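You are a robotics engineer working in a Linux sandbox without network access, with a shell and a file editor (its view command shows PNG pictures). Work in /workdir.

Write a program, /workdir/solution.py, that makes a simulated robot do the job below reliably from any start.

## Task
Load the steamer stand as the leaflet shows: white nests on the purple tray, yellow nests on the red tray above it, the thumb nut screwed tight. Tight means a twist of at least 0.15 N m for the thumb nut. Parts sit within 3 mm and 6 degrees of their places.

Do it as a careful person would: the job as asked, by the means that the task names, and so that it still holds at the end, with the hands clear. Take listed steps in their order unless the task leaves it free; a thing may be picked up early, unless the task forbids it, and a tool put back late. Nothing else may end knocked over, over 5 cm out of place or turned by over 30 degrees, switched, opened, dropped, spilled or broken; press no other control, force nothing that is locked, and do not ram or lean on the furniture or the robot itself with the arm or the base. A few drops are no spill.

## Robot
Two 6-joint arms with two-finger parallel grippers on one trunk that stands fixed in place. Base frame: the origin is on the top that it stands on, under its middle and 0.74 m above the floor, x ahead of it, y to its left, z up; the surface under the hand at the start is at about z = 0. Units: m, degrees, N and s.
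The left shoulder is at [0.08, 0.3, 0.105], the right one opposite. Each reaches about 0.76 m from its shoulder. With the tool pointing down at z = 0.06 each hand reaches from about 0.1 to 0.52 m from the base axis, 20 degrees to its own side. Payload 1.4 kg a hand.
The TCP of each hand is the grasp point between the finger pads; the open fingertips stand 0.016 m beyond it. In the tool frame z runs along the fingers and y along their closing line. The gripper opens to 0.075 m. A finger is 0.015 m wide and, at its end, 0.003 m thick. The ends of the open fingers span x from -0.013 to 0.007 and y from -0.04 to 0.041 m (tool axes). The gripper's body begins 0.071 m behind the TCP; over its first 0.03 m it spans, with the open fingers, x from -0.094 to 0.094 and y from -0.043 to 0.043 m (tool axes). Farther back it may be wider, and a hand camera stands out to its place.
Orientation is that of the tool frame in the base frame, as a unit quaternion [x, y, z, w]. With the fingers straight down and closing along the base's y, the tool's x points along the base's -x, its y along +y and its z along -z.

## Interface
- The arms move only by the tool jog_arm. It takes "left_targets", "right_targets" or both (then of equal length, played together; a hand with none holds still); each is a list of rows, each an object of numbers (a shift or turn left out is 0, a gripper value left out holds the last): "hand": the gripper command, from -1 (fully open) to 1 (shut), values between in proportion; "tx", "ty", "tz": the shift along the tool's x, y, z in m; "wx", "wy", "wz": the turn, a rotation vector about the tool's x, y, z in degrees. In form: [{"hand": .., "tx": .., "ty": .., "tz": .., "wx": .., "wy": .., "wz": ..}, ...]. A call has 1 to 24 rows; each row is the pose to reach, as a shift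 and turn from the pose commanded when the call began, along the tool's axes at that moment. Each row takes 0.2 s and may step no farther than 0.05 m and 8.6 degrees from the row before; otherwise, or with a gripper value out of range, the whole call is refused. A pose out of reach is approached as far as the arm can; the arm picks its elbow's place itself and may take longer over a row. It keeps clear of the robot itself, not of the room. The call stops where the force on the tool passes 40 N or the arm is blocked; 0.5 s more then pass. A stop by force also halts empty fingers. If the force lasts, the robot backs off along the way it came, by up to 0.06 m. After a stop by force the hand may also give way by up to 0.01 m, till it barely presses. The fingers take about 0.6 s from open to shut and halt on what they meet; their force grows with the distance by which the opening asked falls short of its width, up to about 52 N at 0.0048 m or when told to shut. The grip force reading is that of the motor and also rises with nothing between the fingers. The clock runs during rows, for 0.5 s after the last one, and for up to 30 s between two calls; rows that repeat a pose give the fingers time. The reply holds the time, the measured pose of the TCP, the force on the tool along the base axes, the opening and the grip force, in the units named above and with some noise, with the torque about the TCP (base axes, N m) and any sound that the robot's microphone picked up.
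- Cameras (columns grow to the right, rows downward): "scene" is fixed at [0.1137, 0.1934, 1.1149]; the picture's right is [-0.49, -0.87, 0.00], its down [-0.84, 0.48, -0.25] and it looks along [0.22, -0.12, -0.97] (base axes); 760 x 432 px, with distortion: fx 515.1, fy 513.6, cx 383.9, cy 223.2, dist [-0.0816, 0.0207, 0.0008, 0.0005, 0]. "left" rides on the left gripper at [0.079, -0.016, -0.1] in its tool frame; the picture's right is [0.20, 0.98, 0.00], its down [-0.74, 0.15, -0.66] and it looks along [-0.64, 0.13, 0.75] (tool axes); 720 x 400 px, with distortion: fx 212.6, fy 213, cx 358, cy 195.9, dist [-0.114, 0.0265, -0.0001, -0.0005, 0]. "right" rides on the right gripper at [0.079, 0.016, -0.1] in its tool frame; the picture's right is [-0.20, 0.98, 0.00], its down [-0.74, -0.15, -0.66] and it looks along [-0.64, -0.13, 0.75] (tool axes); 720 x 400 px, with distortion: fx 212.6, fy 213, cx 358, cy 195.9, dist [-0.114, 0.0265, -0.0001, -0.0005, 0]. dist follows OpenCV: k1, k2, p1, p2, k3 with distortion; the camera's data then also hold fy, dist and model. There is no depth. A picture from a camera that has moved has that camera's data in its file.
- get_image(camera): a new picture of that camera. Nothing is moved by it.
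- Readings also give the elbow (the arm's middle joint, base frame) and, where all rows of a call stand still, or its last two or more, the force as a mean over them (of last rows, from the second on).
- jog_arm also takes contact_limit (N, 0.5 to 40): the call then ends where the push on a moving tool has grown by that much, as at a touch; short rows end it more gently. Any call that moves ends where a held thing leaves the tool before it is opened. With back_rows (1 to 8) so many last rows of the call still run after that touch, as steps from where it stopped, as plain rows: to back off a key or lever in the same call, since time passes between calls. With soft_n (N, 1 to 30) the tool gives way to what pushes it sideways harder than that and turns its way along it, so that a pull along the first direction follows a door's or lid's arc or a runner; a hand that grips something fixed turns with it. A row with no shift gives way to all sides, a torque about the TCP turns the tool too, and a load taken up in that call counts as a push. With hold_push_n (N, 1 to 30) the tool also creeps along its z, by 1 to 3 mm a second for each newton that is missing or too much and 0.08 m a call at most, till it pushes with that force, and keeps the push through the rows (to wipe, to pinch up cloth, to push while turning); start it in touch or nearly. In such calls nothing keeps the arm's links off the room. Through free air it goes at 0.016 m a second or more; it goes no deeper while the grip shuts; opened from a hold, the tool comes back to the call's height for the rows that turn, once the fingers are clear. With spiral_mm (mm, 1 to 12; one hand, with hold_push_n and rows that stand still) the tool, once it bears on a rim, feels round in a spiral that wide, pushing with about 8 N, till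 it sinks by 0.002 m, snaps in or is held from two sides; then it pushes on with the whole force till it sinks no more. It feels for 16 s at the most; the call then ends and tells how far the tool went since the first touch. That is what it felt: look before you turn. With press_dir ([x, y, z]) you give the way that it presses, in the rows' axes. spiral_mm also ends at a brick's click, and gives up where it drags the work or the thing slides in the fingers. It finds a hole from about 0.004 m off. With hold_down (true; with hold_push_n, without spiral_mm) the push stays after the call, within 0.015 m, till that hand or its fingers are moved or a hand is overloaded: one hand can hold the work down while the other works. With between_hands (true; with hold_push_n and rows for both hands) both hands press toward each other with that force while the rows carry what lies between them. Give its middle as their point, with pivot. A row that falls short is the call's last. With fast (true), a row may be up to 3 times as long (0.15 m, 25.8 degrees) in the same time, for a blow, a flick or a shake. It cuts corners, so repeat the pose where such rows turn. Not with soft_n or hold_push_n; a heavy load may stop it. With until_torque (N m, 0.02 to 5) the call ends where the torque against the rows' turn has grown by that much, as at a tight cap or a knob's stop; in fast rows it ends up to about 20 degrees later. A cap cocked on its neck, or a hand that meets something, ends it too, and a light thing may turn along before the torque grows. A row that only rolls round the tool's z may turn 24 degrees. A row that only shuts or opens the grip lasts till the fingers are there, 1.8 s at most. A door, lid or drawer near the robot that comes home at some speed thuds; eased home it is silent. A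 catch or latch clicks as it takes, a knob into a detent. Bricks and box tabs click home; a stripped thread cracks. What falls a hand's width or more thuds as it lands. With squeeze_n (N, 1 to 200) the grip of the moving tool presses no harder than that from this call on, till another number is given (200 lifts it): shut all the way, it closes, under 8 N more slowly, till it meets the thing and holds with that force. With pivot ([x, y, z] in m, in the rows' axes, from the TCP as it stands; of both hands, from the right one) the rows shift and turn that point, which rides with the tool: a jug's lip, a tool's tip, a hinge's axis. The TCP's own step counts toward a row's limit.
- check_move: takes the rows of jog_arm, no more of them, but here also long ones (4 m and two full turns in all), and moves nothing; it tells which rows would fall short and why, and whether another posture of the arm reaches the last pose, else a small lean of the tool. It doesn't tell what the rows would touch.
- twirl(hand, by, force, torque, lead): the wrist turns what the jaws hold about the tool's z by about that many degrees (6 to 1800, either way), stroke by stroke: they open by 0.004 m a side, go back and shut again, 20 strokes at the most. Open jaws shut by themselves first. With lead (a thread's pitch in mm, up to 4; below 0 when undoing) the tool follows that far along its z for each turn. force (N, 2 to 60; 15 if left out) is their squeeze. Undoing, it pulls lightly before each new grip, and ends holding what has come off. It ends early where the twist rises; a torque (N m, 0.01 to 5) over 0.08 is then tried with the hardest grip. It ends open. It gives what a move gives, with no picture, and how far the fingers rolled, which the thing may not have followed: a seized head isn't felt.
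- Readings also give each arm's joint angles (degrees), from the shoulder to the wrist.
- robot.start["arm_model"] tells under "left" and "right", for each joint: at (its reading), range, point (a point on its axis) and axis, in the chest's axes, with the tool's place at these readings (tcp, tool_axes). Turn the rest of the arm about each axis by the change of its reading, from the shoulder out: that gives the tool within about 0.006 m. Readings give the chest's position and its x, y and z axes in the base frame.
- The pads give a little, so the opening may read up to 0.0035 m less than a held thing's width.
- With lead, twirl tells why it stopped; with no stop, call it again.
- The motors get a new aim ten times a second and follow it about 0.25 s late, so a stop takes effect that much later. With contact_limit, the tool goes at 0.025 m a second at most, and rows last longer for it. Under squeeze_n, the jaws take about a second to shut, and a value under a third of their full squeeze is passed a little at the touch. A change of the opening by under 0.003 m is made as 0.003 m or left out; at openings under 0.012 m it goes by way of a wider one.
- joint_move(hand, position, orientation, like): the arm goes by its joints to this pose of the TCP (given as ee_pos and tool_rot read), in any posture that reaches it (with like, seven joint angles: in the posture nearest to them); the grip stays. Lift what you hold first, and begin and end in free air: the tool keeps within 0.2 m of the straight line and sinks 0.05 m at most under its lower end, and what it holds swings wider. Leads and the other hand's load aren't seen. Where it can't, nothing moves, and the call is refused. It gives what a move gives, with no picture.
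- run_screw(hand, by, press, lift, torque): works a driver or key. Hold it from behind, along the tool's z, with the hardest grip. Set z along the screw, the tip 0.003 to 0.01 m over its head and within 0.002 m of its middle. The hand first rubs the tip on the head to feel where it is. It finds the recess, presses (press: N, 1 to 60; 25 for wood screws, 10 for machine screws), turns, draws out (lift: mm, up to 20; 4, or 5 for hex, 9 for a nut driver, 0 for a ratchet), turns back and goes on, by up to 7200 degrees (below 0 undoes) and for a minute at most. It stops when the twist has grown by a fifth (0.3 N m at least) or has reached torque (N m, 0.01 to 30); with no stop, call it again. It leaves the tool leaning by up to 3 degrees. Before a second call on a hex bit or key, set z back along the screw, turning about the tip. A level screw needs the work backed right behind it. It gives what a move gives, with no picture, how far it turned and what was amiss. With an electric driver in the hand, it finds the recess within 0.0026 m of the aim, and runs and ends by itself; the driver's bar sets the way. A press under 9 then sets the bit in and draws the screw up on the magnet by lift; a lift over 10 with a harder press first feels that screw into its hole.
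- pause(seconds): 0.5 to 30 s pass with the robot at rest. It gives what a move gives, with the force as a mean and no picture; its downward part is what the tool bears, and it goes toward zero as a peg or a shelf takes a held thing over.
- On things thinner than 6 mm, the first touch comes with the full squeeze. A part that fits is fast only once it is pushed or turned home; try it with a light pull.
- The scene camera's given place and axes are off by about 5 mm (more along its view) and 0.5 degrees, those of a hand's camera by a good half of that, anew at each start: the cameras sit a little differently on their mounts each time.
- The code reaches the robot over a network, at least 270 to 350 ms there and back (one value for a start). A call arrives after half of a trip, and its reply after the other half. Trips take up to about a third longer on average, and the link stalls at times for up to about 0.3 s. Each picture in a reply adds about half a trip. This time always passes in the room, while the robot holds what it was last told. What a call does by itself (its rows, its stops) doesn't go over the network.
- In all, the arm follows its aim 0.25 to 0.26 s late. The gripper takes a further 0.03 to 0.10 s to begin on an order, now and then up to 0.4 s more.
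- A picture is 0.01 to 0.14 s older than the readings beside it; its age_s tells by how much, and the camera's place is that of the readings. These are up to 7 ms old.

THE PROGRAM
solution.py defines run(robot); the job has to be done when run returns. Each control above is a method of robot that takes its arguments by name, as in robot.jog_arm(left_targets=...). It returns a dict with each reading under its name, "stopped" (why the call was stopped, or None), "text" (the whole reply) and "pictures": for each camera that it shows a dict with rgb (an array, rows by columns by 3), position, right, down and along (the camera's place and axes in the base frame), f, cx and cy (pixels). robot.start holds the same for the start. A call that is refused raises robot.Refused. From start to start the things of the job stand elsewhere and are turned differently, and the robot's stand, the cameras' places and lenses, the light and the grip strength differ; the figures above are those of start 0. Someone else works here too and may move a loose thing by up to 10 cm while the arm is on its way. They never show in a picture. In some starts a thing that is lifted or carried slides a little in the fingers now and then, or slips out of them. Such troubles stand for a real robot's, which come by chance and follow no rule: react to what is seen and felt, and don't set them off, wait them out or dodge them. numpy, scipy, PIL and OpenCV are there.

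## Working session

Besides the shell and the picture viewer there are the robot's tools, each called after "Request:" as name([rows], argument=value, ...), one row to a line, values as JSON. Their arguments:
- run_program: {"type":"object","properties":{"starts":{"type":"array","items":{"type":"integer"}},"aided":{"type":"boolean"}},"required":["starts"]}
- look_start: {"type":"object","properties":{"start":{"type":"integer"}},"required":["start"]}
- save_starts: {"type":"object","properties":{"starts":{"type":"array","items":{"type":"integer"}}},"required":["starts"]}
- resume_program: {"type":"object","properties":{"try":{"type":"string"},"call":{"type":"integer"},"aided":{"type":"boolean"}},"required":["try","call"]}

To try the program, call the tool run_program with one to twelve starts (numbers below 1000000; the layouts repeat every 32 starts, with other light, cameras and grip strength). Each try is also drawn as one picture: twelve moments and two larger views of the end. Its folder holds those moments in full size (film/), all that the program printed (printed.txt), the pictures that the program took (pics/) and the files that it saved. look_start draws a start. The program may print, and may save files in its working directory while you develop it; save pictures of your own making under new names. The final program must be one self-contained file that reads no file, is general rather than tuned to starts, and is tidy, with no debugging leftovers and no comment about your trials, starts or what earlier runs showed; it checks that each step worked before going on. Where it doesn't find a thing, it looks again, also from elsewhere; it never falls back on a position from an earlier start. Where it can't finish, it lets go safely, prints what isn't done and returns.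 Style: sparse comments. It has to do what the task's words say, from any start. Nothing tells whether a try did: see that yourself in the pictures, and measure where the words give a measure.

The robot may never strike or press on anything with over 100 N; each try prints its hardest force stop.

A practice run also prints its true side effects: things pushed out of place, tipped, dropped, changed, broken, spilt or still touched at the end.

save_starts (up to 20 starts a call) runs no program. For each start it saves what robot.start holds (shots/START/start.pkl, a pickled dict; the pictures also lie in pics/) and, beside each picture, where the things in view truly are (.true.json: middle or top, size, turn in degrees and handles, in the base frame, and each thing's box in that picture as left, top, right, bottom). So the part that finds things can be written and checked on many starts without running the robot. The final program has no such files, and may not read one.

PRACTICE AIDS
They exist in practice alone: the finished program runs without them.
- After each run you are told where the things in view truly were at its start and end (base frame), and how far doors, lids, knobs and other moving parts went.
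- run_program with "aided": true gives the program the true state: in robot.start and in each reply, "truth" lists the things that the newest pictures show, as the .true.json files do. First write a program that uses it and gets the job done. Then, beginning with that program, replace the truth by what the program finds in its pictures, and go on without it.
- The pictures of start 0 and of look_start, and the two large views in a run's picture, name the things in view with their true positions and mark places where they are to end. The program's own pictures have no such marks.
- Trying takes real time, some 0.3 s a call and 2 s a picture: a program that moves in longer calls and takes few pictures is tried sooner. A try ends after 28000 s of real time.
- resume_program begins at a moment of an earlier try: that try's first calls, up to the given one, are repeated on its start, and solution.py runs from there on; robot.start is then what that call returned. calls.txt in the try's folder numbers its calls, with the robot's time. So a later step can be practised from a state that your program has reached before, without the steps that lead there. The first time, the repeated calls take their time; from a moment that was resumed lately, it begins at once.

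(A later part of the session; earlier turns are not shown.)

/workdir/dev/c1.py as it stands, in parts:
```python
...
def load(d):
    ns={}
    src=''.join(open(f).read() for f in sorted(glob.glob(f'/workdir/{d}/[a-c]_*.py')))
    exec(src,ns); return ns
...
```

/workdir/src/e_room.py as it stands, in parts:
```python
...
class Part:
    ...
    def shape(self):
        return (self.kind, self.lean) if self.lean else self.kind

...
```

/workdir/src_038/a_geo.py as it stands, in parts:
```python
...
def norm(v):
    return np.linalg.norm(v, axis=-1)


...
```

Request:
run_program(starts=[459,460,461,462,463,464,465,467,468,469,470,471], aided=false)

```text
start 459: the program ran to its end; ended at 1351 s after 604 calls; force stops 0; side effects: none; picture: runs/040_start459/film.png
truly, at the start (base frame, m): steamer stand middle [0.303, 0.063, 0.074], turned -2.0 degrees; purple lined steaming tray middle [0.275, 0.327, 0.025], turned -31.0 degrees; white noodle nest middle [0.442, 0.105, 0.009], turned 153.0 degrees; white noodle nest middle [0.483, 0.202, 0.009], turned 134.0 degrees; white noodle nest middle [0.533, 0.317, 0.009], turned -178.0 degrees; white noodle nest middle [0.616, 0.473, 0.009], turned -80.0 degrees; red lined steaming tray middle [0.268, -0.223, 0.025], turned -91.0 degrees; yellow noodle nest middle [0.121, 0.035, 0.009], turned -31.0 degrees; yellow noodle nest middle [0.488, -0.065, 0.009], turned 119.0 degrees; yellow noodle nest middle [0.452, -0.213, 0.009], turned 80.0 degrees; yellow noodle nest middle [0.401, -0.405, 0.009], turned -168.0 degrees; thumb nut middle [0.519, 0.035, 0.012], turned -125.0 degrees; plunger cap middle [0.375, 0.51, 0.011], turned 90.0 degrees; stiff dough ball middle [0.265, 0.545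, 0.023], turned 90.0 degrees; plunger peg middle [0.375, 0.585, 0.053], turned 90.0 degrees; stiff dough ball middle [0.265, 0.605, 0.023], turned 90.0 degrees
truly, at the end (base frame, m): purple lined steaming tray middle [0.303, 0.063, 0.057], turned -92.0 degrees; red lined steaming tray middle [0.303, 0.064, 0.107], turned -93.0 degrees; yellow noodle nest middle [0.306, 0.122, 0.097], turned 91.0 degrees; yellow noodle nest middle [0.361, 0.061, 0.097], turned 132.0 degrees; yellow noodle nest middle [0.246, 0.068, 0.097], turned 94.0 degrees; yellow noodle nest middle [0.299, 0.007, 0.097], turned -16.0 degrees; thumb nut middle [0.303, 0.063, 0.144], turned -141.0 degrees; stiff dough ball middle [0.265, 0.545, 0.023], turned 90.0 degrees; stiff dough ball middle [0.265, 0.605, 0.023], turned 90.0 degrees; stiff dough ball middle [0.265, 0.665, 0.023], turned 90.0 degrees; plunger peg middle [0.375, 0.585, 0.053], turned 90.0 degrees; plunger cap middle [0.375, 0.51, 0.011], turned 90.0 degrees; knurled collar middle [0.375, 0.675, 0.007], turned 90.0 degrees
The stand is loaded and the thumb nut is tight.

start 460: the program ran to its end; ended at 1655 s after 780 calls; force stops 0; side effects: none; picture: runs/040_start460/film.png
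truly, at the start (base frame, m): steamer stand middle [0.327, 0.16, 0.074], turned -93.0 degrees; purple lined steaming tray middle [0.275, 0.407, 0.025], turned 159.0 degrees; white noodle nest middle [0.646, 0.467, 0.009], turned 175.0 degrees; white noodle nest middle [0.473, 0.213, 0.009], turned 106.0 degrees; white noodle nest middle [0.474, 0.443, 0.009], turned 155.0 degrees; white noodle nest middle [0.464, 0.535, 0.009], turned 157.0 degrees; red lined steaming tray middle [0.238, -0.084, 0.025], turned -81.0 degrees; yellow noodle nest middle [0.163, 0.224, 0.009], turned -128.0 degrees; yellow noodle nest middle [0.463, -0.14, 0.009], turned -99.0 degrees; yellow noodle nest middle [0.472, -0.002, 0.009], turned 111.0 degrees; yellow noodle nest middle [0.584, -0.17, 0.009], turned 123.0 degrees; thumb nut middle [0.196, 0.134, 0.012], turned -95.0 degrees; steamer leaflet middle [0.663, 0.175, 0.133], turned -90.0 degrees; plunger cap middle [0.375, 0.61, 0.011], turned 90.0 degrees; stiff dough ball middle [0.265, 0.645, 0.023], turned 90.0 degrees; plunger peg middle [0.375, 0.685, 0.053], turned 90.0 degrees
truly, at the end (base frame, m): purple lined steaming tray middle [0.327, 0.16, 0.057], turned 86.0 degrees; red lined steaming tray middle [0.327, 0.16, 0.107], turned -3.0 degrees; yellow noodle nest middle [0.332, 0.219, 0.097], turned -86.0 degrees; yellow noodle nest middle [0.324, 0.102, 0.097], turned -62.0 degrees; yellow noodle nest middle [0.386, 0.157, 0.097], turned 76.0 degrees; yellow noodle nest middle [0.27, 0.163, 0.097], turned 178.0 degrees; thumb nut middle [0.327, 0.16, 0.144], turned -118.0 degrees; stiff dough ball middle [0.265, 0.645, 0.023], turned 90.0 degrees; stiff dough ball middle [0.265, 0.705, 0.023], turned 90.0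 degrees; stiff dough ball middle [0.265, 0.765, 0.023], turned 90.0 degrees; plunger peg middle [0.375, 0.685, 0.053], turned 90.0 degrees; plunger cap middle [0.375, 0.61, 0.011], turned 90.0 degrees
the left arm stopped: stopped in row 5 (left hand): the held thing left the tool; the commanded pose is now the measured one
the yellow nest has slipped out of the hand
the right arm stopped: stopped in row 8 (right hand): the held thing left the tool; the commanded pose is now the measured one
the yellow nest has slipped out of the hand
The stand is loaded and the thumb nut is tight.

start 461: the program ran to its end; ended at 1305 s after 613 calls; force stops 0; side effects: none; picture: runs/040_start461/film.png
truly, at the start (base frame, m): steamer stand middle [0.352, -0.217, 0.074], turned -91.0 degrees; purple lined steaming tray middle [0.22, 0.047, 0.025], turned -166.0 degrees; white noodle nest middle [0.508, -0.178, 0.009], turned -91.0 degrees; white noodle nest middle [0.439, -0.066, 0.009], turned 139.0 degrees; white noodle nest middle [0.156, -0.201, 0.009], turned 61.0 degrees; white noodle nest middle [0.543, 0.045, 0.009], turned 49.0 degrees; red lined steaming tray middle [0.21, -0.531, 0.025], turned -62.0 degrees; yellow noodle nest middle [0.484, -0.252, 0.009], turned 90.0 degrees; yellow noodle nest middle [0.396, -0.359, 0.009], turned -179.0 degrees; yellow noodle nest middle [0.397, -0.471, 0.009], turned -162.0 degrees; yellow noodle nest middle [0.541, -0.666, 0.009], turned -176.0 degrees; thumb nut middle [0.224, -0.345, 0.012], turned 125.0 degrees; plunger peg middle [0.375, 0.285, 0.053], turned 90.0 degrees; plunger cap middle [0.375, 0.21, 0.011], turned 90.0 degrees; knurled collar middle [0.375, 0.375, 0.007], turned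 90.0 degrees; pale plunger bar middle [0.485, 0.34, 0.008], turned -91.0 degrees
truly, at the end (base frame, m): steamer stand middle [0.352, -0.217, 0.074], turned -91.0 degrees; purple lined steaming tray middle [0.352, -0.217, 0.057], turned 179.0 degrees; white noodle nest middle [0.411, -0.219, 0.047], turned -108.0 degrees; white noodle nest middle [0.353, -0.159, 0.047], turned 157.0 degrees; white noodle nest middle [0.352, -0.276, 0.047], turned 5.0 degrees; white noodle nest middle [0.293, -0.215, 0.047], turned 17.0 degrees; red lined steaming tray middle [0.353, -0.217, 0.107], turned -1.0 degrees; yellow noodle nest middle [0.412, -0.218, 0.097], turned 54.0 degrees; yellow noodle nest middle [0.352, -0.275, 0.097], turned 144.0 degrees; yellow noodle nest middle [0.354, -0.158, 0.097], turned -89.0 degrees; yellow noodle nest middle [0.296, -0.215, 0.097], turned -128.0 degrees; thumb nut middle [0.352, -0.217, 0.144], turned 168.0 degrees; six-sided die ring middle [0.27, 0.67, 0.018], turned -90.0 degrees; stiff dough ball middle [0.265, 0.365, 0.023], turned 90.0 degrees; stiff dough ball middle [0.265, 0.305, 0.023], turned 90.0 degrees
The stand is loaded and the thumb nut is tight.

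start 462: the program ran to its end; ended at 1350 s after 633 calls; force stops 0; side effects: none; picture: runs/040_start462/film.png
truly, at the start (base frame, m): steamer stand middle [0.365, -0.232, 0.074], turned -91.0 degrees; purple lined steaming tray middle [0.21, 0.034, 0.025], turned 133.0 degrees; white noodle nest middle [0.495, -0.18, 0.009], turned 90.0 degrees; white noodle nest middle [0.496, -0.081, 0.009], turned 131.0 degrees; white noodle nest middle [0.416, 0.088, 0.009], turned 35.0 degrees; white noodle nest middle [0.596, 0.119, 0.009], turned -166.0 degrees; red lined steaming tray middle [0.228, -0.504, 0.025], turned 19.0 degrees; yellow noodle nest middle [0.507, -0.279, 0.009], turned -20.0 degrees; yellow noodle nest middle [0.629, -0.586, 0.009], turned -131.0 degrees; yellow noodle nest middle [0.467, -0.418, 0.009], turned 92.0 degrees; yellow noodle nest middle [0.432, -0.575, 0.009], turned 91.0 degrees; thumb nut middle [0.225, -0.287, 0.012], turned -121.0 degrees; plunger peg middle [0.375, 0.285, 0.053], turned 90.0 degrees; plunger cap middle [0.375, 0.21, 0.011], turned 90.0 degrees; knurled collar middle [0.375, 0.375, 0.007], turned 90.0 degrees; pale plunger bar middle [0.485, 0.34, 0.008], turned -91.0 degrees
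truly, at the end (base frame, m): steamer stand middle [0.365, -0.232, 0.074], turned -91.0 degrees; purple lined steaming tray middle [0.365, -0.232, 0.057], turned 89.0 degrees; white noodle nest middle [0.423, -0.232, 0.047], turned 72.0 degrees; white noodle nest middle [0.364, -0.29, 0.047], turned -51.0 degrees; white noodle nest middle [0.308, -0.23, 0.047], turned -12.0 degrees; white noodle nest middle [0.365, -0.173, 0.047], turned 147.0 degrees; red lined steaming tray middle [0.365, -0.232, 0.107], turned 89.0 degrees; yellow noodle nest middle [0.308, -0.231, 0.097], turned 43.0 degrees; yellow noodle nest middle [0.364, -0.289, 0.097], turned -54.0 degrees; yellow noodle nest middle [0.366, -0.173, 0.097], turned 149.0 degrees; yellow noodle nest middle [0.423, -0.233, 0.097], turned 149.0 degrees; thumb nut middle [0.365, -0.232, 0.144], turned -89.0 degrees; six-sided die ring middle [0.27, 0.67, 0.018], turned -90.0 degrees; stiff dough ball middle [0.265, 0.365, 0.023], turned 90.0 degrees; stiff dough ball middle [0.265, 0.305, 0.023], turned 90.0 degrees
The stand is loaded and the thumb nut is tight.

start 463: the program ran to its end; ended at 1501 s after 694 calls; force stops 0; side effects: none; picture: runs/040_start463/film.png
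truly, at the start (base frame, m): steamer stand middle [0.349, 0.071, 0.074], turned -89.0 degrees; purple lined steaming tray middle [0.238, 0.325, 0.025], turned 99.0 degrees; white noodle nest middle [0.166, 0.077, 0.009], turned -69.0 degrees; white noodle nest middle [0.422, 0.284, 0.009], turned 137.0 degrees; white noodle nest middle [0.526, 0.254, 0.009], turned 87.0 degrees; white noodle nest middle [0.54, 0.351, 0.009], turned -168.0 degrees; red lined steaming tray middle [0.251, -0.176, 0.025], turned -177.0 degrees; yellow noodle nest middle [0.499, 0.053, 0.009], turned -153.0 degrees; yellow noodle nest middle [0.513, -0.054, 0.009], turned 121.0 degrees; yellow noodle nest middle [0.474, -0.201, 0.009], turned -17.0 degrees; yellow noodle nest middle [0.63, -0.246, 0.009], turned 48.0 degrees; thumb nut middle [0.144, -0.02, 0.012], turned 77.0 degrees; plunger cap middle [0.375, 0.51, 0.011], turned 90.0 degrees; stiff dough ball middle [0.265, 0.545, 0.023], turned 90.0 degrees; plunger peg middle [0.375, 0.585, 0.053], turned 90.0 degrees; stiff dough ball middle [0.265, 0.605, 0.023], turned 90.0 degrees
truly, at the end (base frame, m): purple lined steaming tray middle [0.348, 0.071, 0.057], turned 1.0 degrees; white noodle nest middle [0.29, 0.07, 0.047], turned 83.0 degrees; red lined steaming tray middle [0.349, 0.07, 0.107], turned -179.0 degrees; yellow noodle nest middle [0.408, 0.071, 0.097], turned 180.0 degrees; yellow noodle nest middle [0.347, 0.127, 0.097], turned -175.0 degrees; yellow noodle nest middle [0.349, 0.011, 0.097], turned 41.0 degrees; yellow noodle nest middle [0.291, 0.069, 0.097], turned 60.0 degrees; thumb nut middle [0.349, 0.071, 0.144], turned 124.0 degrees; stiff dough ball middle [0.265, 0.545, 0.023], turned 90.0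 degrees; stiff dough ball middle [0.265, 0.605, 0.023], turned 90.0 degrees; stiff dough ball middle [0.265, 0.665, 0.023], turned 90.0 degrees; plunger peg middle [0.375, 0.585, 0.053], turned 90.0 degrees; plunger cap middle [0.375, 0.51, 0.011], turned 90.0 degrees
the left arm stopped: stopped in row 7 (left hand): the held thing left the tool; the commanded pose is now the measured one
the white nest has slipped out of the hand
The stand is loaded and the thumb nut is tight.

start 464: the program ran to its end; ended at 1269 s after 618 calls; force stops 0; side effects: none; picture: runs/040_start464/film.png
truly, at the start (base frame, m): steamer stand middle [0.322, -0.115, 0.074], turned -81.0 degrees; purple lined steaming tray middle [0.229, 0.139, 0.025], turned 75.0 degrees; white noodle nest middle [0.489, -0.054, 0.009], turned 86.0 degrees; white noodle nest middle [0.562, 0.226, 0.009], turned -137.0 degrees; white noodle nest middle [0.423, 0.063, 0.009], turned 106.0 degrees; white noodle nest middle [0.413, 0.209, 0.009], turned 30.0 degrees; red lined steaming tray middle [0.296, -0.52, 0.025], turned -153.0 degrees; yellow noodle nest middle [0.408, -0.292, 0.009], turned -148.0 degrees; yellow noodle nest middle [0.262, -0.305, 0.009], turned -13.0 degrees; yellow noodle nest middle [0.498, -0.323, 0.009], turned 172.0 degrees; yellow noodle nest middle [0.55, -0.463, 0.009], turned -138.0 degrees; thumb nut middle [0.141, -0.154, 0.012], turned -57.0 degrees; plunger cap middle [0.375, 0.31, 0.011], turned 90.0 degrees; plunger peg middle [0.375, 0.385, 0.053], turned 90.0 degrees; stiff dough ball middle [0.265, 0.345, 0.023], turned 90.0 degrees; stiff dough ball middle [0.265, 0.405, 0.023], turned 90.0 degrees
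truly, at the end (base frame, m): steamer stand middle [0.322, -0.115, 0.074], turned -81.0 degrees; purple lined steaming tray middle [0.322, -0.115, 0.057], turned 10.0 degrees; white noodle nest middle [0.333, -0.173, 0.047], turned -167.0 degrees; white noodle nest middle [0.265, -0.124, 0.047], turned -128.0 degrees; white noodle nest middle [0.379, -0.105, 0.047], turned 59.0 degrees; white noodle nest middle [0.312, -0.057, 0.047], turned -27.0 degrees; red lined steaming tray middle [0.323, -0.115, 0.107], turned -81.0 degrees; yellow noodle nest middle [0.266, -0.124, 0.097], turned -130.0 degrees; yellow noodle nest middle [0.314, -0.057, 0.097], turned 60.0 degrees; yellow noodle nest middle [0.332, -0.173, 0.097], turned -130.0 degrees; yellow noodle nest middle [0.379, -0.106, 0.097], turned -126.0 degrees; thumb nut middle [0.322, -0.115, 0.144], turned -155.0 degrees; stiff dough ball middle [0.265, 0.465, 0.023], turned 90.0 degrees; stiff dough ball middle [0.265, 0.405, 0.023], turned 90.0 degrees; stiff dough ball middle [0.265, 0.345, 0.023], turned 90.0 degrees; six-sided die ring middle [0.27, 0.77, 0.018], turned -90.0 degrees
The stand is loaded and the thumb nut is tight.

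start 465: the program ran to its end; ended at 1293 s after 593 calls; force stops 0; side effects: none; picture: runs/040_start465/film.png
truly, at the start (base frame, m): steamer stand middle [0.273, 0.214, 0.074], turned -120.0 degrees; purple lined steaming tray middle [0.162, 0.472, 0.025], turned -86.0 degrees; white noodle nest middle [0.378, 0.507, 0.009], turned -109.0 degrees; white noodle nest middle [0.456, 0.381, 0.009], turned -57.0 degrees; white noodle nest middle [0.317, 0.387, 0.009], turned 168.0 degrees; white noodle nest middle [0.492, 0.538, 0.009], turned 4.0 degrees; red lined steaming tray middle [0.213, -0.039, 0.025], turned 98.0 degrees; yellow noodle nest middle [0.473, 0.267, 0.009], turned 83.0 degrees; yellow noodle nest middle [0.468, 0.165, 0.009], turned 118.0 degrees; yellow noodle nest middle [0.559, -0.099, 0.009], turned -46.0 degrees; yellow noodle nest middle [0.43, -0.076, 0.009], turned -149.0 degrees; thumb nut middle [0.101, 0.122, 0.012], turned 140.0 degrees; steamer leaflet middle [0.628, 0.247, 0.133], turned -91.0 degrees; plunger cap middle [0.325, 0.66, 0.011], turned 90.0 degrees
truly, at the end (base frame, m): purple lined steaming tray middle [0.273, 0.213, 0.057], turned -120.0 degrees; red lined steaming tray middle [0.273, 0.213, 0.107], turned 150.0 degrees; yellow noodle nest middle [0.324, 0.184, 0.097], turned 58.0 degrees; yellow noodle nest middle [0.301, 0.264, 0.097], turned -58.0 degrees; yellow noodle nest middle [0.243, 0.164, 0.097], turned 6.0 degrees; yellow noodle nest middle [0.224, 0.242, 0.097], turned -108.0 degrees; thumb nut middle [0.273, 0.214, 0.144], turned 155.0 degrees; stiff dough ball middle [0.215, 0.695, 0.023], turned 90.0 degrees; stiff dough ball middle [0.215, 0.755, 0.023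], turned 90.0 degrees; plunger cap middle [0.325, 0.66, 0.011], turned 90.0 degrees; stiff dough ball middle [0.215, 0.815, 0.023], turned 90.0 degrees; plunger peg middle [0.325, 0.735, 0.053], turned 90.0 degrees
The stand is loaded and the thumb nut is tight.

start 467: the program ran to its end; ended at 1540 s after 716 calls; force stops 0; side effects: none; picture: runs/040_start467/film.png
truly, at the start (base frame, m): steamer stand middle [0.325, 0.059, 0.074], turned -88.0 degrees; purple lined steaming tray middle [0.27, 0.287, 0.025], turned 65.0 degrees; white noodle nest middle [0.478, 0.197, 0.009], turned -107.0 degrees; white noodle nest middle [0.633, 0.369, 0.009], turned -103.0 degrees; white noodle nest middle [0.504, 0.31, 0.009], turned 160.0 degrees; white noodle nest middle [0.494, 0.423, 0.009], turned 48.0 degrees; red lined steaming tray middle [0.307, -0.268, 0.025], turned 73.0 degrees; yellow noodle nest middle [0.467, 0.094, 0.009], turned -130.0 degrees; yellow noodle nest middle [0.494, -0.034, 0.009], turned 151.0 degrees; yellow noodle nest middle [0.497, -0.13, 0.009], turned 157.0 degrees; yellow noodle nest middle [0.608, -0.241, 0.009], turned 116.0 degrees; thumb nut middle [0.227, -0.073, 0.012], turned 57.0 degrees; plunger cap middle [0.375, 0.51, 0.011], turned 90.0 degrees; stiff dough ball middle [0.265, 0.545, 0.023], turned 90.0 degrees; plunger peg middle [0.375, 0.585, 0.053], turned 90.0 degrees; stiff dough ball middle [0.265, 0.605, 0.023], turned 90.0 degrees
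truly, at the end (base frame, m): purple lined steaming tray middle [0.324, 0.059, 0.057], turned 2.0 degrees; red lined steaming tray middle [0.325, 0.059, 0.107], turned 93.0 degrees; yellow noodle nest middle [0.321, 0.117, 0.097], turned -128.0 degrees; yellow noodle nest middle [0.329, 0.0, 0.097], turned -171.0 degrees; yellow noodle nest middle [0.383, 0.061, 0.097], turned -170.0 degrees; yellow noodle nest middle [0.267, 0.055, 0.097], turned 103.0 degrees; thumb nut middle [0.325, 0.059, 0.144], turned 40.0 degrees; stiff dough ball middle [0.265, 0.545, 0.023], turned 90.0 degrees; stiff dough ball middle [0.265, 0.605, 0.023], turned 90.0 degrees; stiff dough ball middle [0.265, 0.665, 0.023], turned 90.0 degrees; plunger peg middle [0.375, 0.585, 0.053], turned 90.0 degrees; plunger cap middle [0.375, 0.51, 0.011], turned 90.0 degrees; knurled collar middle [0.375, 0.675, 0.007], turned 90.0 degrees
the right arm stopped: stopped in row 6 (right hand): the held thing left the tool; the commanded pose is now the measured one
the yellow nest has slipped out of the hand
The stand is loaded and the thumb nut is tight.

start 468: the program ran to its end; ended at 1595 s after 742 calls; force stops 0; side effects: none; picture: runs/040_start468/film.png
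truly, at the start (base frame, m): steamer stand middle [0.326, 0.059, 0.074], turned -85.0 degrees; purple lined steaming tray middle [0.25, 0.375, 0.025], turned 89.0 degrees; white noodle nest middle [0.51, 0.111, 0.009], turned -146.0 degrees; white noodle nest middle [0.409, 0.218, 0.009], turned 8.0 degrees; white noodle nest middle [0.481, 0.323, 0.009], turned 142.0 degrees; white noodle nest middle [0.636, 0.414, 0.009], turned 84.0 degrees; red lined steaming tray middle [0.267, -0.23, 0.025], turned 159.0 degrees; yellow noodle nest middle [0.485, 0.025, 0.009], turned 92.0 degrees; yellow noodle nest middle [0.51, -0.063, 0.009], turned 127.0 degrees; yellow noodle nest middle [0.467, -0.217, 0.009], turned 151.0 degrees; yellow noodle nest middle [0.645, -0.282, 0.009], turned 9.0 degrees; thumb nut middle [0.151, 0.058, 0.012], turned 177.0 degrees; plunger cap middle [0.375, 0.51, 0.011], turned 90.0 degrees; stiff dough ball middle [0.265, 0.545, 0.023], turned 90.0 degrees; plunger peg middle [0.375, 0.585, 0.053], turned 90.0 degrees; steamer leaflet middle [0.671, 0.09, 0.133], turned -91.0 degrees
truly, at the end (base frame, m): purple lined steaming tray middle [0.327, 0.059, 0.057], turned 5.0 degrees; white noodle nest middle [0.27, 0.053, 0.047], turned -126.0 degrees; white noodle nest middle [0.333, 0.001, 0.047], turned -32.0 degrees; red lined steaming tray middle [0.327, 0.058, 0.107], turned -175.0 degrees; yellow noodle nest middle [0.385, 0.063, 0.097], turned 135.0 degrees; yellow noodle nest middle [0.332, 0.0, 0.097], turned -165.0 degrees; yellow noodle nest middle [0.269, 0.052, 0.097], turned 165.0 degrees; yellow noodle nest middle [0.322, 0.115, 0.097], turned 99.0 degrees; thumb nut middle [0.326, 0.059, 0.144], turned -163.0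 degrees; stiff dough ball middle [0.265, 0.545, 0.023], turned 90.0 degrees; stiff dough ball middle [0.265, 0.605, 0.023], turned 90.0 degrees; stiff dough ball middle [0.265, 0.665, 0.023], turned 90.0 degrees; plunger peg middle [0.375, 0.585, 0.053], turned 90.0 degrees; plunger cap middle [0.375, 0.51, 0.011], turned 90.0 degrees
a yellow nest is out of its ring
a nest is out of its ring
The stand is loaded and the thumb nut is tight.

start 469: the program ran to its end; ended at 1448 s after 680 calls; force stops 0; side effects: none; picture: runs/040_start469/film.png
truly, at the start (base frame, m): steamer stand middle [0.21, -0.198, 0.074], turned 84.0 degrees; purple lined steaming tray middle [0.201, 0.067, 0.025], turned -121.0 degrees; white noodle nest middle [0.377, -0.152, 0.009], turned -21.0 degrees; white noodle nest middle [0.455, -0.037, 0.009], turned -23.0 degrees; white noodle nest middle [0.415, 0.047, 0.009], turned 170.0 degrees; white noodle nest middle [0.427, 0.175, 0.009], turned 131.0 degrees; red lined steaming tray middle [0.181, -0.496, 0.025], turned 164.0 degrees; yellow noodle nest middle [0.469, -0.176, 0.009], turned 168.0 degrees; yellow noodle nest middle [0.414, -0.401, 0.009], turned -7.0 degrees; yellow noodle nest middle [0.414, -0.261, 0.009], turned 175.0 degrees; thumb nut middle [0.322, -0.326, 0.012], turned -20.0 degrees; plunger peg middle [0.325, 0.335, 0.053], turned 90.0 degrees; plunger cap middle [0.325, 0.26, 0.011], turned 90.0 degrees; pale plunger bar middle [0.435, 0.39, 0.008], turned -91.0 degrees; knurled collar middle [0.325, 0.425, 0.007], turned 90.0 degrees; stiff dough ball middle [0.215, 0.295, 0.023], turned 90.0 degrees
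truly, at the end (base frame, m): steamer stand middle [0.21, -0.198, 0.074], turned 84.0 degrees; purple lined steaming tray middle [0.21, -0.199, 0.057], turned -96.0 degrees; white noodle nest middle [0.268, -0.205, 0.047], turned -15.0 degrees; white noodle nest middle [0.153, -0.192, 0.047], turned -18.0 degrees; white noodle nest middle [0.203, -0.255, 0.047], turned -118.0 degrees; white noodle nest middle [0.215, -0.141, 0.047], turned 61.0 degrees; red lined steaming tray middle [0.21, -0.198, 0.107], turned 174.0 degrees; yellow noodle nest middle [0.154, -0.191, 0.097], turned 168.0 degrees; yellow noodle nest middle [0.217, -0.139, 0.097], turned 43.0 degrees; yellow noodle nest middle [0.268, -0.204, 0.097], turned -170.0 degrees; yellow noodle nest middle [0.204, -0.255, 0.097], turned 116.0 degrees; thumb nut middle [0.21, -0.198, 0.144], turned -55.0 degrees; stiff dough ball middle [0.215, 0.415, 0.023], turned 90.0 degrees; stiff dough ball middle [0.215, 0.355, 0.023], turned 90.0 degrees; stiff dough ball middle [0.215, 0.295, 0.023], turned 90.0 degrees
the right arm stopped: stopped in row 7 (right hand): the held thing left the tool; the commanded pose is now the measured one
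the red tray has slipped out of the hand
The stand is loaded and the thumb nut is tight.

start 470: the program ran to its end; ended at 1457 s after 665 calls; force stops 0; side effects: none; picture: runs/040_start470/film.png
truly, at the start (base frame, m): steamer stand middle [0.298, 0.139, 0.074], turned 98.0 degrees; purple lined steaming tray middle [0.29, 0.433, 0.025], turned 8.0 degrees; white noodle nest middle [0.449, 0.233, 0.009], turned -90.0 degrees; white noodle nest middle [0.496, 0.31, 0.009], turned 103.0 degrees; white noodle nest middle [0.506, 0.412, 0.009], turned 163.0 degrees; white noodle nest middle [0.631, 0.5, 0.009], turned -68.0 degrees; red lined steaming tray middle [0.325, -0.129, 0.025], turned 176.0 degrees; yellow noodle nest middle [0.446, 0.149, 0.009], turned -176.0 degrees; yellow noodle nest middle [0.452, 0.054, 0.009], turned 171.0 degrees; yellow noodle nest middle [0.486, -0.068, 0.009], turned 178.0 degrees; yellow noodle nest middle [0.626, -0.13, 0.009], turned -164.0 degrees; thumb nut middle [0.157, 0.106, 0.012], turned 82.0 degrees; steamer leaflet middle [0.675, 0.176, 0.133], turned -89.0 degrees; plunger cap middle [0.375, 0.61, 0.011], turned 90.0 degrees; stiff dough ball middle [0.265, 0.645, 0.023], turned 90.0 degrees; plunger peg middle [0.375, 0.685, 0.053], turned 90.0 degrees
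truly, at the end (base frame, m): purple lined steaming tray middle [0.298, 0.139, 0.057], turned -82.0 degrees; white noodle nest middle [0.307, 0.081, 0.047], turned 8.0 degrees; red lined steaming tray middle [0.298, 0.139, 0.107], turned -172.0 degrees; yellow noodle nest middle [0.291, 0.195, 0.097], turned 69.0 degrees; yellow noodle nest middle [0.356, 0.147, 0.097], turned 136.0 degrees; yellow noodle nest middle [0.305, 0.081, 0.097], turned -142.0 degrees; yellow noodle nest middle [0.24, 0.131, 0.097], turned -134.0 degrees; thumb nut middle [0.298, 0.139, 0.144], turned 89.0 degrees; stiff dough ball middle [0.265, 0.645, 0.023], turned 90.0 degrees; stiff dough ball middle [0.265, 0.705, 0.023], turned 90.0 degrees; stiff dough ball middle [0.265, 0.765, 0.023], turned 90.0 degrees; plunger peg middle [0.375, 0.685, 0.053], turned 90.0 degrees; plunger cap middle [0.375, 0.61, 0.011], turned 90.0 degrees
The stand is loaded and the thumb nut is tight.

start 471: the program ran to its end; ended at 1424 s after 684 calls; force stops 0; side effects: none; picture: runs/040_start471/film.png
truly, at the start (base frame, m): steamer stand middle [0.298, -0.187, 0.074], turned -1.0 degrees; purple lined steaming tray middle [0.276, 0.014, 0.025], turned -88.0 degrees; white noodle nest middle [0.442, -0.202, 0.009], turned -174.0 degrees; white noodle nest middle [0.464, -0.093, 0.009], turned 119.0 degrees; white noodle nest middle [0.458, 0.019, 0.009], turned 34.0 degrees; white noodle nest middle [0.562, 0.075, 0.009], turned -146.0 degrees; red lined steaming tray middle [0.215, -0.524, 0.025], turned -151.0 degrees; yellow noodle nest middle [0.412, -0.421, 0.009], turned -163.0 degrees; yellow noodle nest middle [0.443, -0.308, 0.009], turned -111.0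 degrees; yellow noodle nest middle [0.362, -0.342, 0.009], turned 1.0 degrees; yellow noodle nest middle [0.474, -0.629, 0.009], turned -98.0 degrees; thumb nut middle [0.165, -0.326, 0.012], turned -168.0 degrees; plunger peg middle [0.375, 0.285, 0.053], turned 90.0 degrees; plunger cap middle [0.375, 0.21, 0.011], turned 90.0 degrees; knurled collar middle [0.375, 0.375, 0.007], turned 90.0 degrees; pale plunger bar middle [0.485, 0.34, 0.008], turned -91.0 degrees
truly, at the end (base frame, m): purple lined steaming tray middle [0.298, -0.188, 0.057], turned -91.0 degrees; red lined steaming tray middle [0.298, -0.188, 0.107], turned -91.0 degrees; yellow noodle nest middle [0.357, -0.188, 0.097], turned -117.0 degrees; yellow noodle nest middle [0.299, -0.131, 0.097], turned -78.0 degrees; yellow noodle nest middle [0.241, -0.187, 0.097], turned 17.0 degrees; yellow noodle nest middle [0.297, -0.247, 0.097], turned 19.0 degrees; thumb nut middle [0.298, -0.187, 0.144], turned -115.0 degrees; six-sided die ring middle [0.27, 0.67, 0.018], turned -90.0 degrees; stiff dough ball middle [0.265, 0.365, 0.023], turned 90.0 degrees; stiff dough ball middle [0.265, 0.305, 0.023], turned 90.0 degrees
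the right arm stopped: stopped in row 6 (right hand): the held thing left the tool; the commanded pose is now the measured one
the yellow nest has slipped out of the hand
The stand is loaded and the thumb nut is tight.
```

```bash
cd /workdir && ls runs/040_start459 && ls runs/040_start459/film && cat runs/040_start460/printed.txt && ls runs/040_start459/pics | head -5 && ls runs/040_start459/pics | wc -l; cp solution.py dev/solution_040.py; rm -rf src_040; cp -r src src_040
```

```text
calls.txt
film
film.png
pics
printed.txt
solution.py
00_0s.png
01_42s.png
02_87s.png
03_133s.png
04_214s.png
05_305s.png
06_477s.png
07_657s.png
08_813s.png
09_951s.png
10_1181s.png
11_1351s.png
the left arm stopped: stopped in row 5 (left hand): the held thing left the tool; the commanded pose is now the measured one
the yellow nest has slipped out of the hand
the right arm stopped: stopped in row 8 (right hand): the held thing left the tool; the commanded pose is now the measured one
the yellow nest has slipped out of the hand
The stand is loaded and the thumb nut is tight.
000_left.json
000_left.png
000_right.json
000_right.png
000_scene.json
380
```

View /workdir/runs/040_start460/film.png

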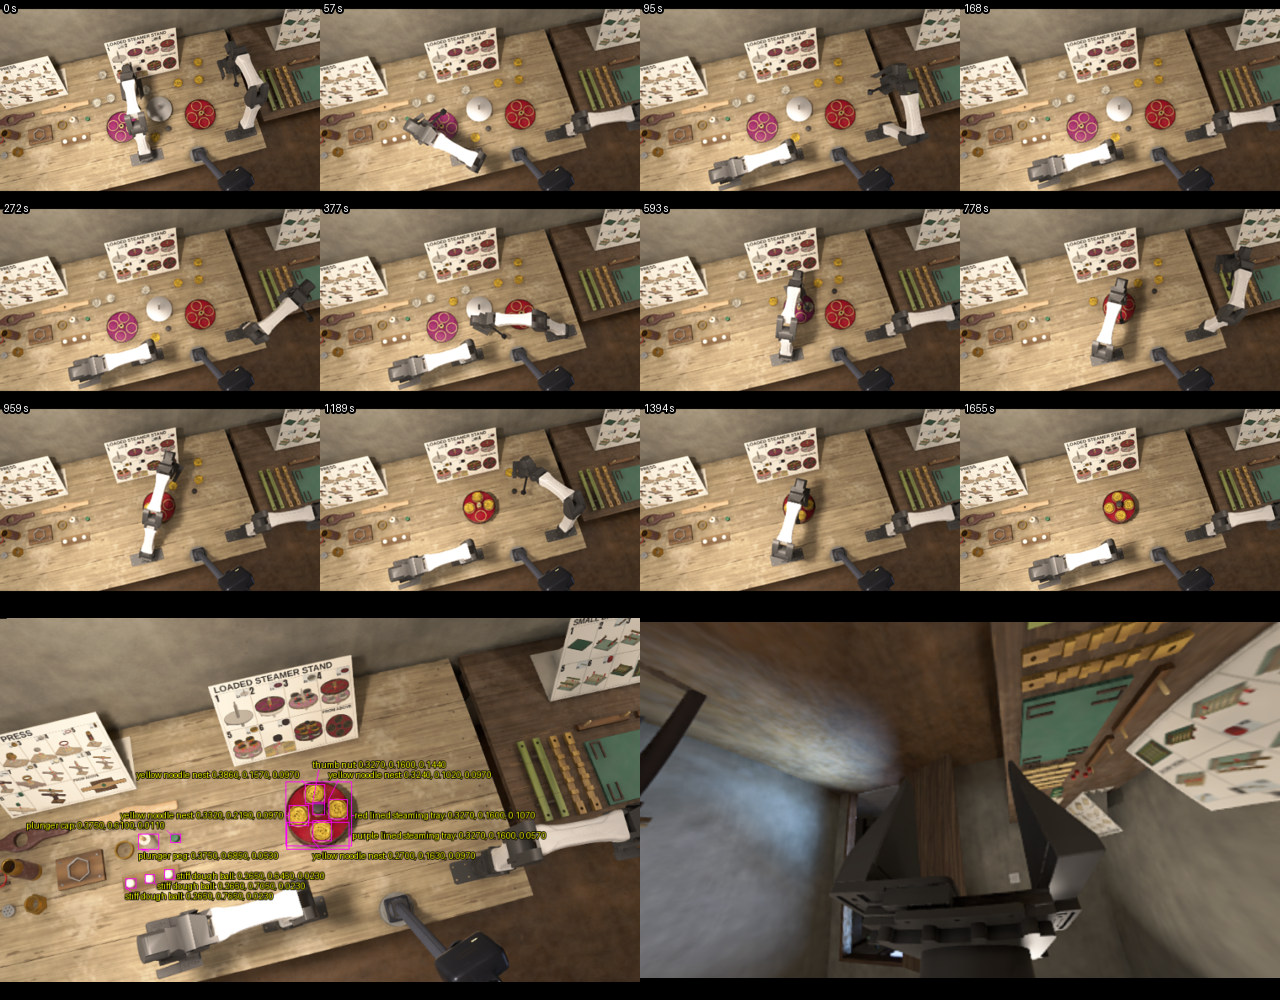

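```bash
cd /workdir && cat > dev/end040.py <<'E'
import numpy as np
# start: stand(x,y,yaw), purple(x,y,z,yaw), red(...), white[], yellow[], nut
R={
459:((.303,.063,-2),(.303,.063,.057,-92),(.303,.064,.107,-93),[],[(.306,.122),(.361,.061),(.246,.068),(.299,.007)],(.303,.063,.144)),
460:((.327,.16,-93),(.327,.16,.057,86),(.327,.16,.107,-3),[],[(.332,.219),(.324,.102),(.386,.157),(.27,.163)],(.327,.16,.144)),
461:((.352,-.217,-91),(.352,-.217,.057,179),(.353,-.217,.107,-1),[(.411,-.219),(.353,-.159),(.352,-.276),(.293,-.215)],[(.412,-.218),(.352,-.275),(.354,-.158),(.296,-.215)],(.352,-.217,.144)),
462:((.365,-.232,-91),(.365,-.232,.057,89),(.365,-.232,.107,89),[(.423,-.232),(.364,-.29),(.308,-.23),(.365,-.173)],[(.308,-.231),(.364,-.289),(.366,-.173),(.423,-.233)],(.365,-.232,.144)),
463:((.349,.071,-89),(.348,.071,.057,1),(.349,.07,.107,-179),[(.29,.07)],[(.408,.071),(.347,.127),(.349,.011),(.291,.069)],(.349,.071,.144)),
464:((.322,-.115,-81),(.322,-.115,.057,10),(.323,-.115,.107,-81),[(.333,-.173),(.265,-.124),(.379,-.105),(.312,-.057)],[(.266,-.124),(.314,-.057),(.332,-.173),(.379,-.106)],(.322,-.115,.144)),
465:((.273,.214,-120),(.273,.213,.057,-120),(.273,.213,.107,150),[],[(.324,.184),(.301,.264),(.243,.164),(.224,.242)],(.273,.214,.144)),
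467:((.325,.059,-88),(.324,.059,.057,2),(.325,.059,.107,93),[],[(.321,.117),(.329,0),(.383,.061),(.267,.055)],(.325,.059,.144)),
468:((.326,.059,-85),(.327,.059,.057,5),(.327,.058,.107,-175),[(.27,.053),(.333,.001)],[(.385,.063),(.332,0),(.269,.052),(.322,.115)],(.326,.059,.144)),
469:((.21,-.198,84),(.21,-.199,.057,-96),(.21,-.198,.107,174),[(.268,-.205),(.153,-.192),(.203,-.255),(.215,-.141)],[(.154,-.191),(.217,-.139),(.268,-.204),(.204,-.255)],(.21,-.198,.144)),
470:((.298,.139,98),(.298,.139,.057,-82),(.298,.139,.107,-172),[(.307,.081)],[(.291,.195),(.356,.147),(.305,.081),(.24,.131)],(.298,.139,.144)),
471:((.298,-.187,-1),(.298,-.188,.057,-91),(.298,-.188,.107,-91),[],[(.357,-.188),(.299,-.131),(.241,-.187),(.297,-.247)],(.298,-.187,.144)),
}
def off(tray,nests):
    a=np.radians(tray[3]+90*np.arange(4)); p=np.array(tray[:2])+.058*np.c_[np.cos(a),np.sin(a)]
    return [round(1000*np.linalg.norm(p-n,axis=1).min(),1) for n in np.array(nests).reshape(-1,2)]
for k,(s,p,r,w,y,n) in R.items():
    w9=lambda a:(a+45)%90-45
    print(k,'trays mm',[round(1000*np.hypot(t[0]-s[0],t[1]-s[1]),1) for t in (p,r,n)],'deg',w9(p[3]-s[2]),w9(r[3]-s[2]),'white',*off(p,w),'| yellow',*off(r,y))
E
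python dev/end040.py | sed 's/np.float64//g'
cat > dev/whites.py <<'E'
import sys,glob,cv2,numpy as np
run=sys.argv[1]; tiles=[]
for d in sorted(glob.glob(f'runs/{run}_start*/')):
    best=None
    for f in sorted(glob.glob(d+'pics/*_left.png')+glob.glob(d+'pics/*_right.png')):
        im=cv2.imread(f); h=cv2.cvtColor(im,cv2.COLOR_BGR2HSV)
        pur=(h[...,0]>140)&(h[...,0]<170)&(h[...,1]>90)&(h[...,2]>50)
        n,lab,st,c=cv2.connectedComponentsWithStats(cv2.morphologyEx(pur.astype(np.uint8),cv2.MORPH_CLOSE,np.ones((9,9),np.uint8)))
        if n<2: continue
        i=1+st[1:,4].argmax(); x,y,w,hh,a=st[i]
        if a>4000 and x>2 and y>2 and x+w<718 and y+hh<398 and a>.38*w*hh and .6<w/hh<1.7:
            best=(f,im[max(0,y-15):y+hh+15,max(0,x-15):x+w+15])
    t=cv2.resize(best[1],(300,280)); cv2.putText(t,d[-4:-1]+' '+best[0].split('/')[-1],(2,14),0,.5,(0,255,0),1); tiles.append(t)
while len(tiles)%4: tiles.append(np.zeros_like(tiles[0]))
cv2.imwrite('dev/m1.png',np.vstack([np.hstack(tiles[i:i+4]) for i in range(0,len(tiles),4)]))
E
python dev/whites.py 040
```

```text
459 trays mm [(0.0), (1.0), (0.0)] deg 0 -1 white | yellow 0.1 0.1 1.3 1.3
460 trays mm [(0.0), (0.0), (0.0)] deg -1 0 white | yellow 2.2 0.1 1.1 0.9
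461 trays mm [(0.0), (1.0), (0.0)] deg 0 0 white 1.4 0.0 1.4 1.4 | yellow 1.0 0.0 1.0 1.4
462 trays mm [(0.0), (0.0), (0.0)] deg 0 0 white 1.0 0.0 1.4 1.4 | yellow 1.0 1.0 1.0 0.0
463 trays mm [(1.0), (1.0), (0.0)] deg 0 0 white 0.0 | yellow 1.0 1.4 1.4 0.0
464 trays mm [(0.0), (1.0), (0.0)] deg 1 0 white 1.3 1.1 0.1 0.9 | yellow 0.3 0.7 0.7 1.3
465 trays mm [(1.0), (1.0), (0.0)] deg 0 0 white | yellow 0.8 1.3 1.6 1.2
467 trays mm [(1.0), (0.0), (0.0)] deg 0 1 white | yellow 1.0 1.4 1.0 1.0
468 trays mm [(1.0), (1.4), (0.0)] deg 0 0 white 1.2 1.0 | yellow 0.2 0.2 1.0 0.8
469 trays mm [(1.0), (0.0), (0.0)] deg 0 0 white 0.3 1.2 1.9 1.1 | yellow 1.9 1.6 0.3 0.7
470 trays mm [(0.0), (0.0), (0.0)] deg 0 0 white 1.1 | yellow 1.8 0.6 1.2 0.6
471 trays mm [(1.0), (1.0), (0.0)] deg 0 0 white | yellow 1.4 1.0 1.0 1.0
```

View /workdir/dev/m1.png

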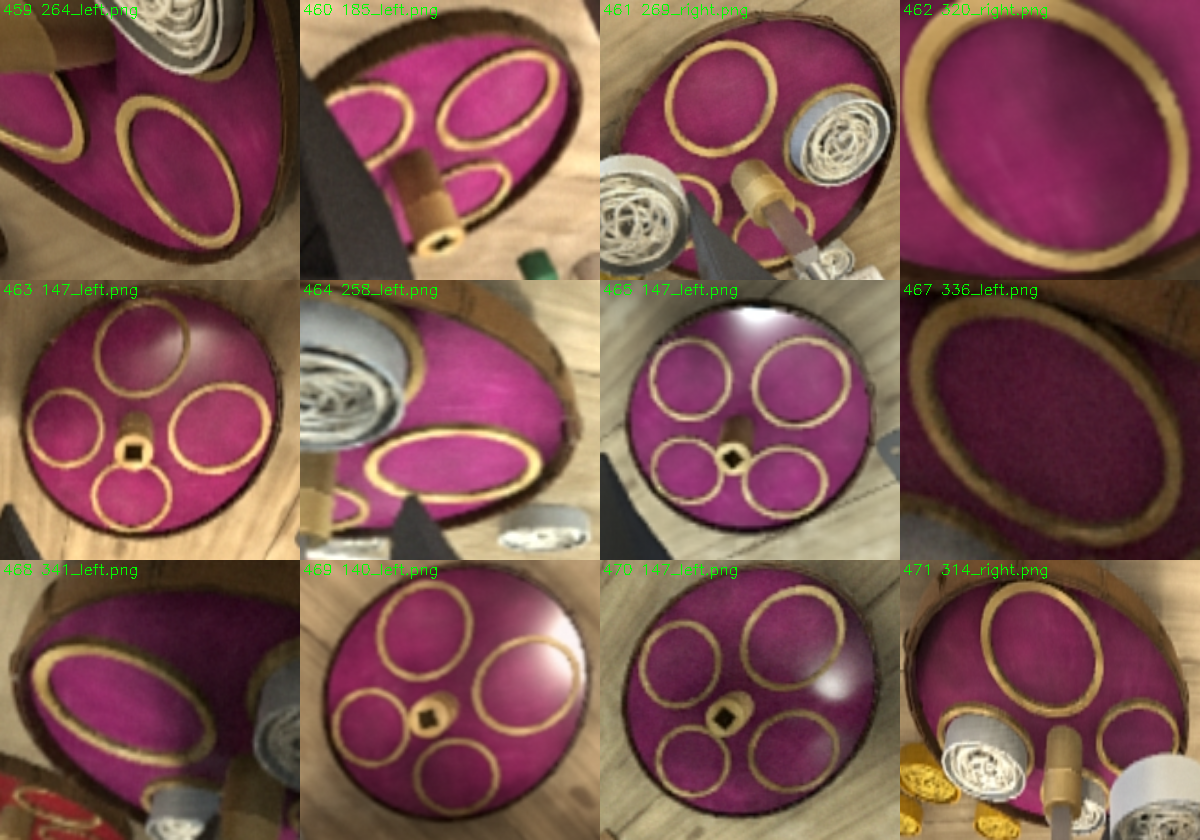

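```bash
cd /workdir && cat runs/040_start459/pics/264_left.json | head -c 900; echo; cat > dev/whites.py <<'E'
import sys,glob,json,cv2,numpy as np
run=sys.argv[1]; stands=eval(sys.argv[2]); tiles=[]
for k,(sx,sy) in stands.items():
    d=f'runs/{run}_start{k}/'; best=None
    for f in sorted(glob.glob(d+'pics/*_left.png')+glob.glob(d+'pics/*_right.png')):
        j=json.load(open(f[:-3]+'json'))
        R=np.array([j['right'],j['down'],j['along']]); p=np.array(j['position'])
        if p[2]<.17 or np.hypot(p[0]-sx,p[1]-sy)>.16: continue
        a=np.linspace(0,6.28,60); P=np.c_[sx+.095*np.cos(a),sy+.095*np.sin(a),np.full(60,.045)]
        c=(P-p)@R.T
        if (c[:,2]<.03).any(): continue
        K=np.array([[j.get('f',j.get('fx')),0,j['cx']],[0,j.get('fy',j.get('f')),j['cy']],[0,0,1]])
        uv=cv2.projectPoints(c,np.zeros(3),np.zeros(3),K,np.array(j['dist'],float))[0][:,0]
        if uv.min()<-10 or uv[:,0].max()>730 or uv[:,1].max()>410: continue
        im=cv2.imread(f); m=np.zeros(im.shape[:2],np.uint8); cv2.fillPoly(m,[uv.astype(np.int32)],1)
        h=cv2.cvtColor(im,cv2.COLOR_BGR2HSV)[m>0]
        pur=((h[:,0]>138)&(h[:,0]<171)&(h[:,1]>90)&(h[:,2]>40)).mean()
        if pur>.2:
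            x0,y0=np.maximum(uv.min(0).astype(int)-25,0); x1,y1=uv.max(0).astype(int)+25
            best=(f,im[y0:y1,x0:x1])
    t=cv2.resize(best[1],(300,280)); cv2.putText(t,f'{k} '+best[0].split('/')[-1],(2,14),0,.5,(0,255,0),1); tiles.append(t)
while len(tiles)%4: tiles.append(np.zeros_like(tiles[0]))
cv2.imwrite('dev/m1.png',np.vstack([np.hstack(tiles[i:i+4]) for i in range(0,len(tiles),4)]))
E
python dev/whites.py 040 "{459:(.303,.063),460:(.327,.16),461:(.352,-.217),462:(.365,-.232),463:(.349,.071),464:(.322,-.115),465:(.273,.214),467:(.325,.059),468:(.326,.059),469:(.21,-.198),470:(.298,.139),471:(.298,-.187)}"
```

```text
{"position": [0.3359, 0.2422, 0.1983], "right": [0.2817, 0.9579, -0.0552], "down": [0.6478, -0.1474, 0.7475], "along": [0.7079, -0.2463, -0.662], "f": 212.6, "cx": 358.0, "cy": 195.9, "fy": 213.0, "dist": [-0.114, 0.0265, -0.0001, -0.0005, 0], "model": "radial", "age_s": 0.116}Traceback (most recent call last):
  File "/workdir/dev/whites.py", line 21, in <module>
    t=cv2.resize(best[1],(300,280)); cv2.putText(t,f'{k} '+best[0].split('/')[-1],(2,14),0,.5,(0,255,0),1); tiles.append(t)
                 ~~~~^^^
TypeError: 'NoneType' object is not subscriptable
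```

View /workdir/dev/m1.png

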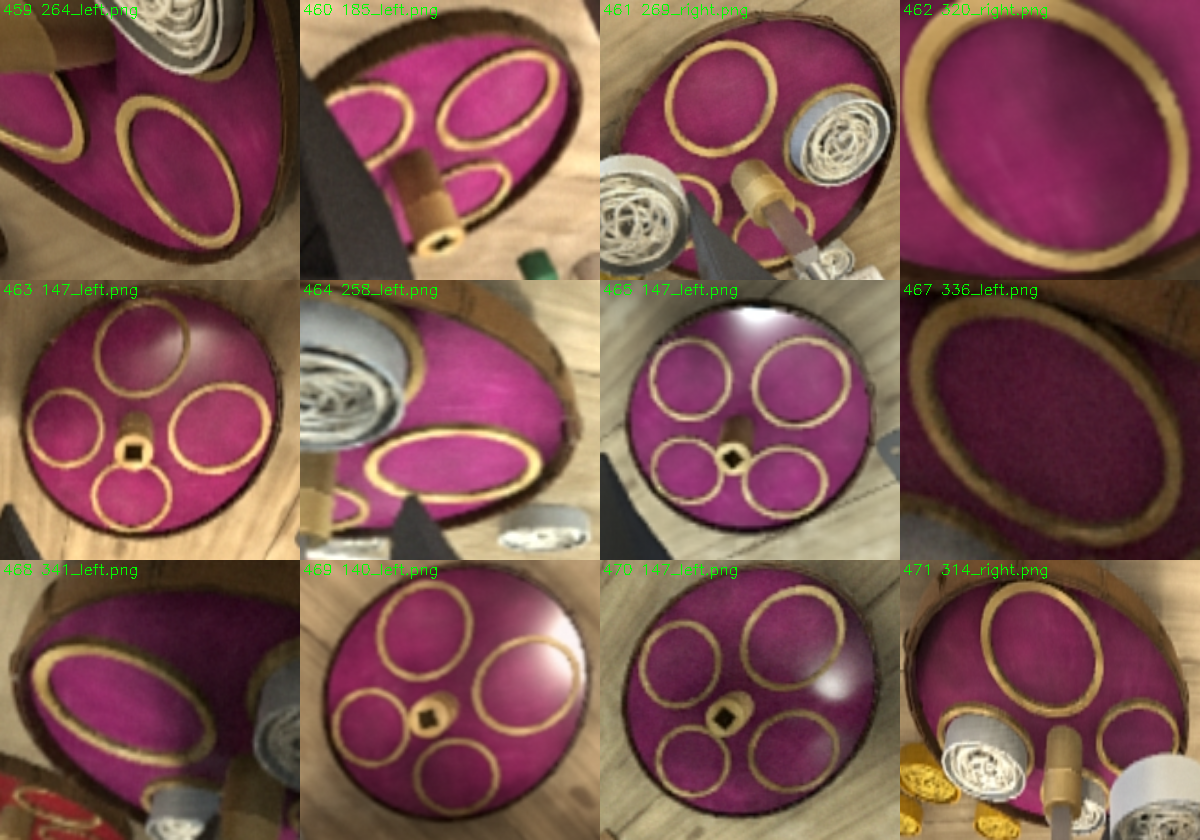

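```bash
cd /workdir && sed -i 's/if p\[2\]<.17 or np.hypot(p\[0\]-sx,p\[1\]-sy)>.16: continue/if p[2]<.14 or np.hypot(p[0]-sx,p[1]-sy)>.25: continue/; s/if uv.min()<-10 or uv\[:,0\].max()>730 or uv\[:,1\].max()>410: continue/if uv.min()<-50 or uv[:,0].max()>770 or uv[:,1].max()>450: continue/; s/if pur>.2:/if pur>.15:/; s/-25,0)/-40,0)/; s/astype(int)+25/astype(int)+40/' dev/whites.py && python dev/whites.py 040 "{459:(.303,.063),460:(.327,.16),461:(.352,-.217),462:(.365,-.232),463:(.349,.071),464:(.322,-.115),465:(.273,.214),467:(.325,.059),468:(.326,.059),469:(.21,-.198),470:(.298,.139),471:(.298,-.187)}" && echo done
```

```text
Traceback (most recent call last):
  File "/workdir/dev/whites.py", line 21, in <module>
    t=cv2.resize(best[1],(300,280)); cv2.putText(t,f'{k} '+best[0].split('/')[-1],(2,14),0,.5,(0,255,0),1); tiles.append(t)
                 ~~~~^^^
TypeError: 'NoneType' object is not subscriptable
```

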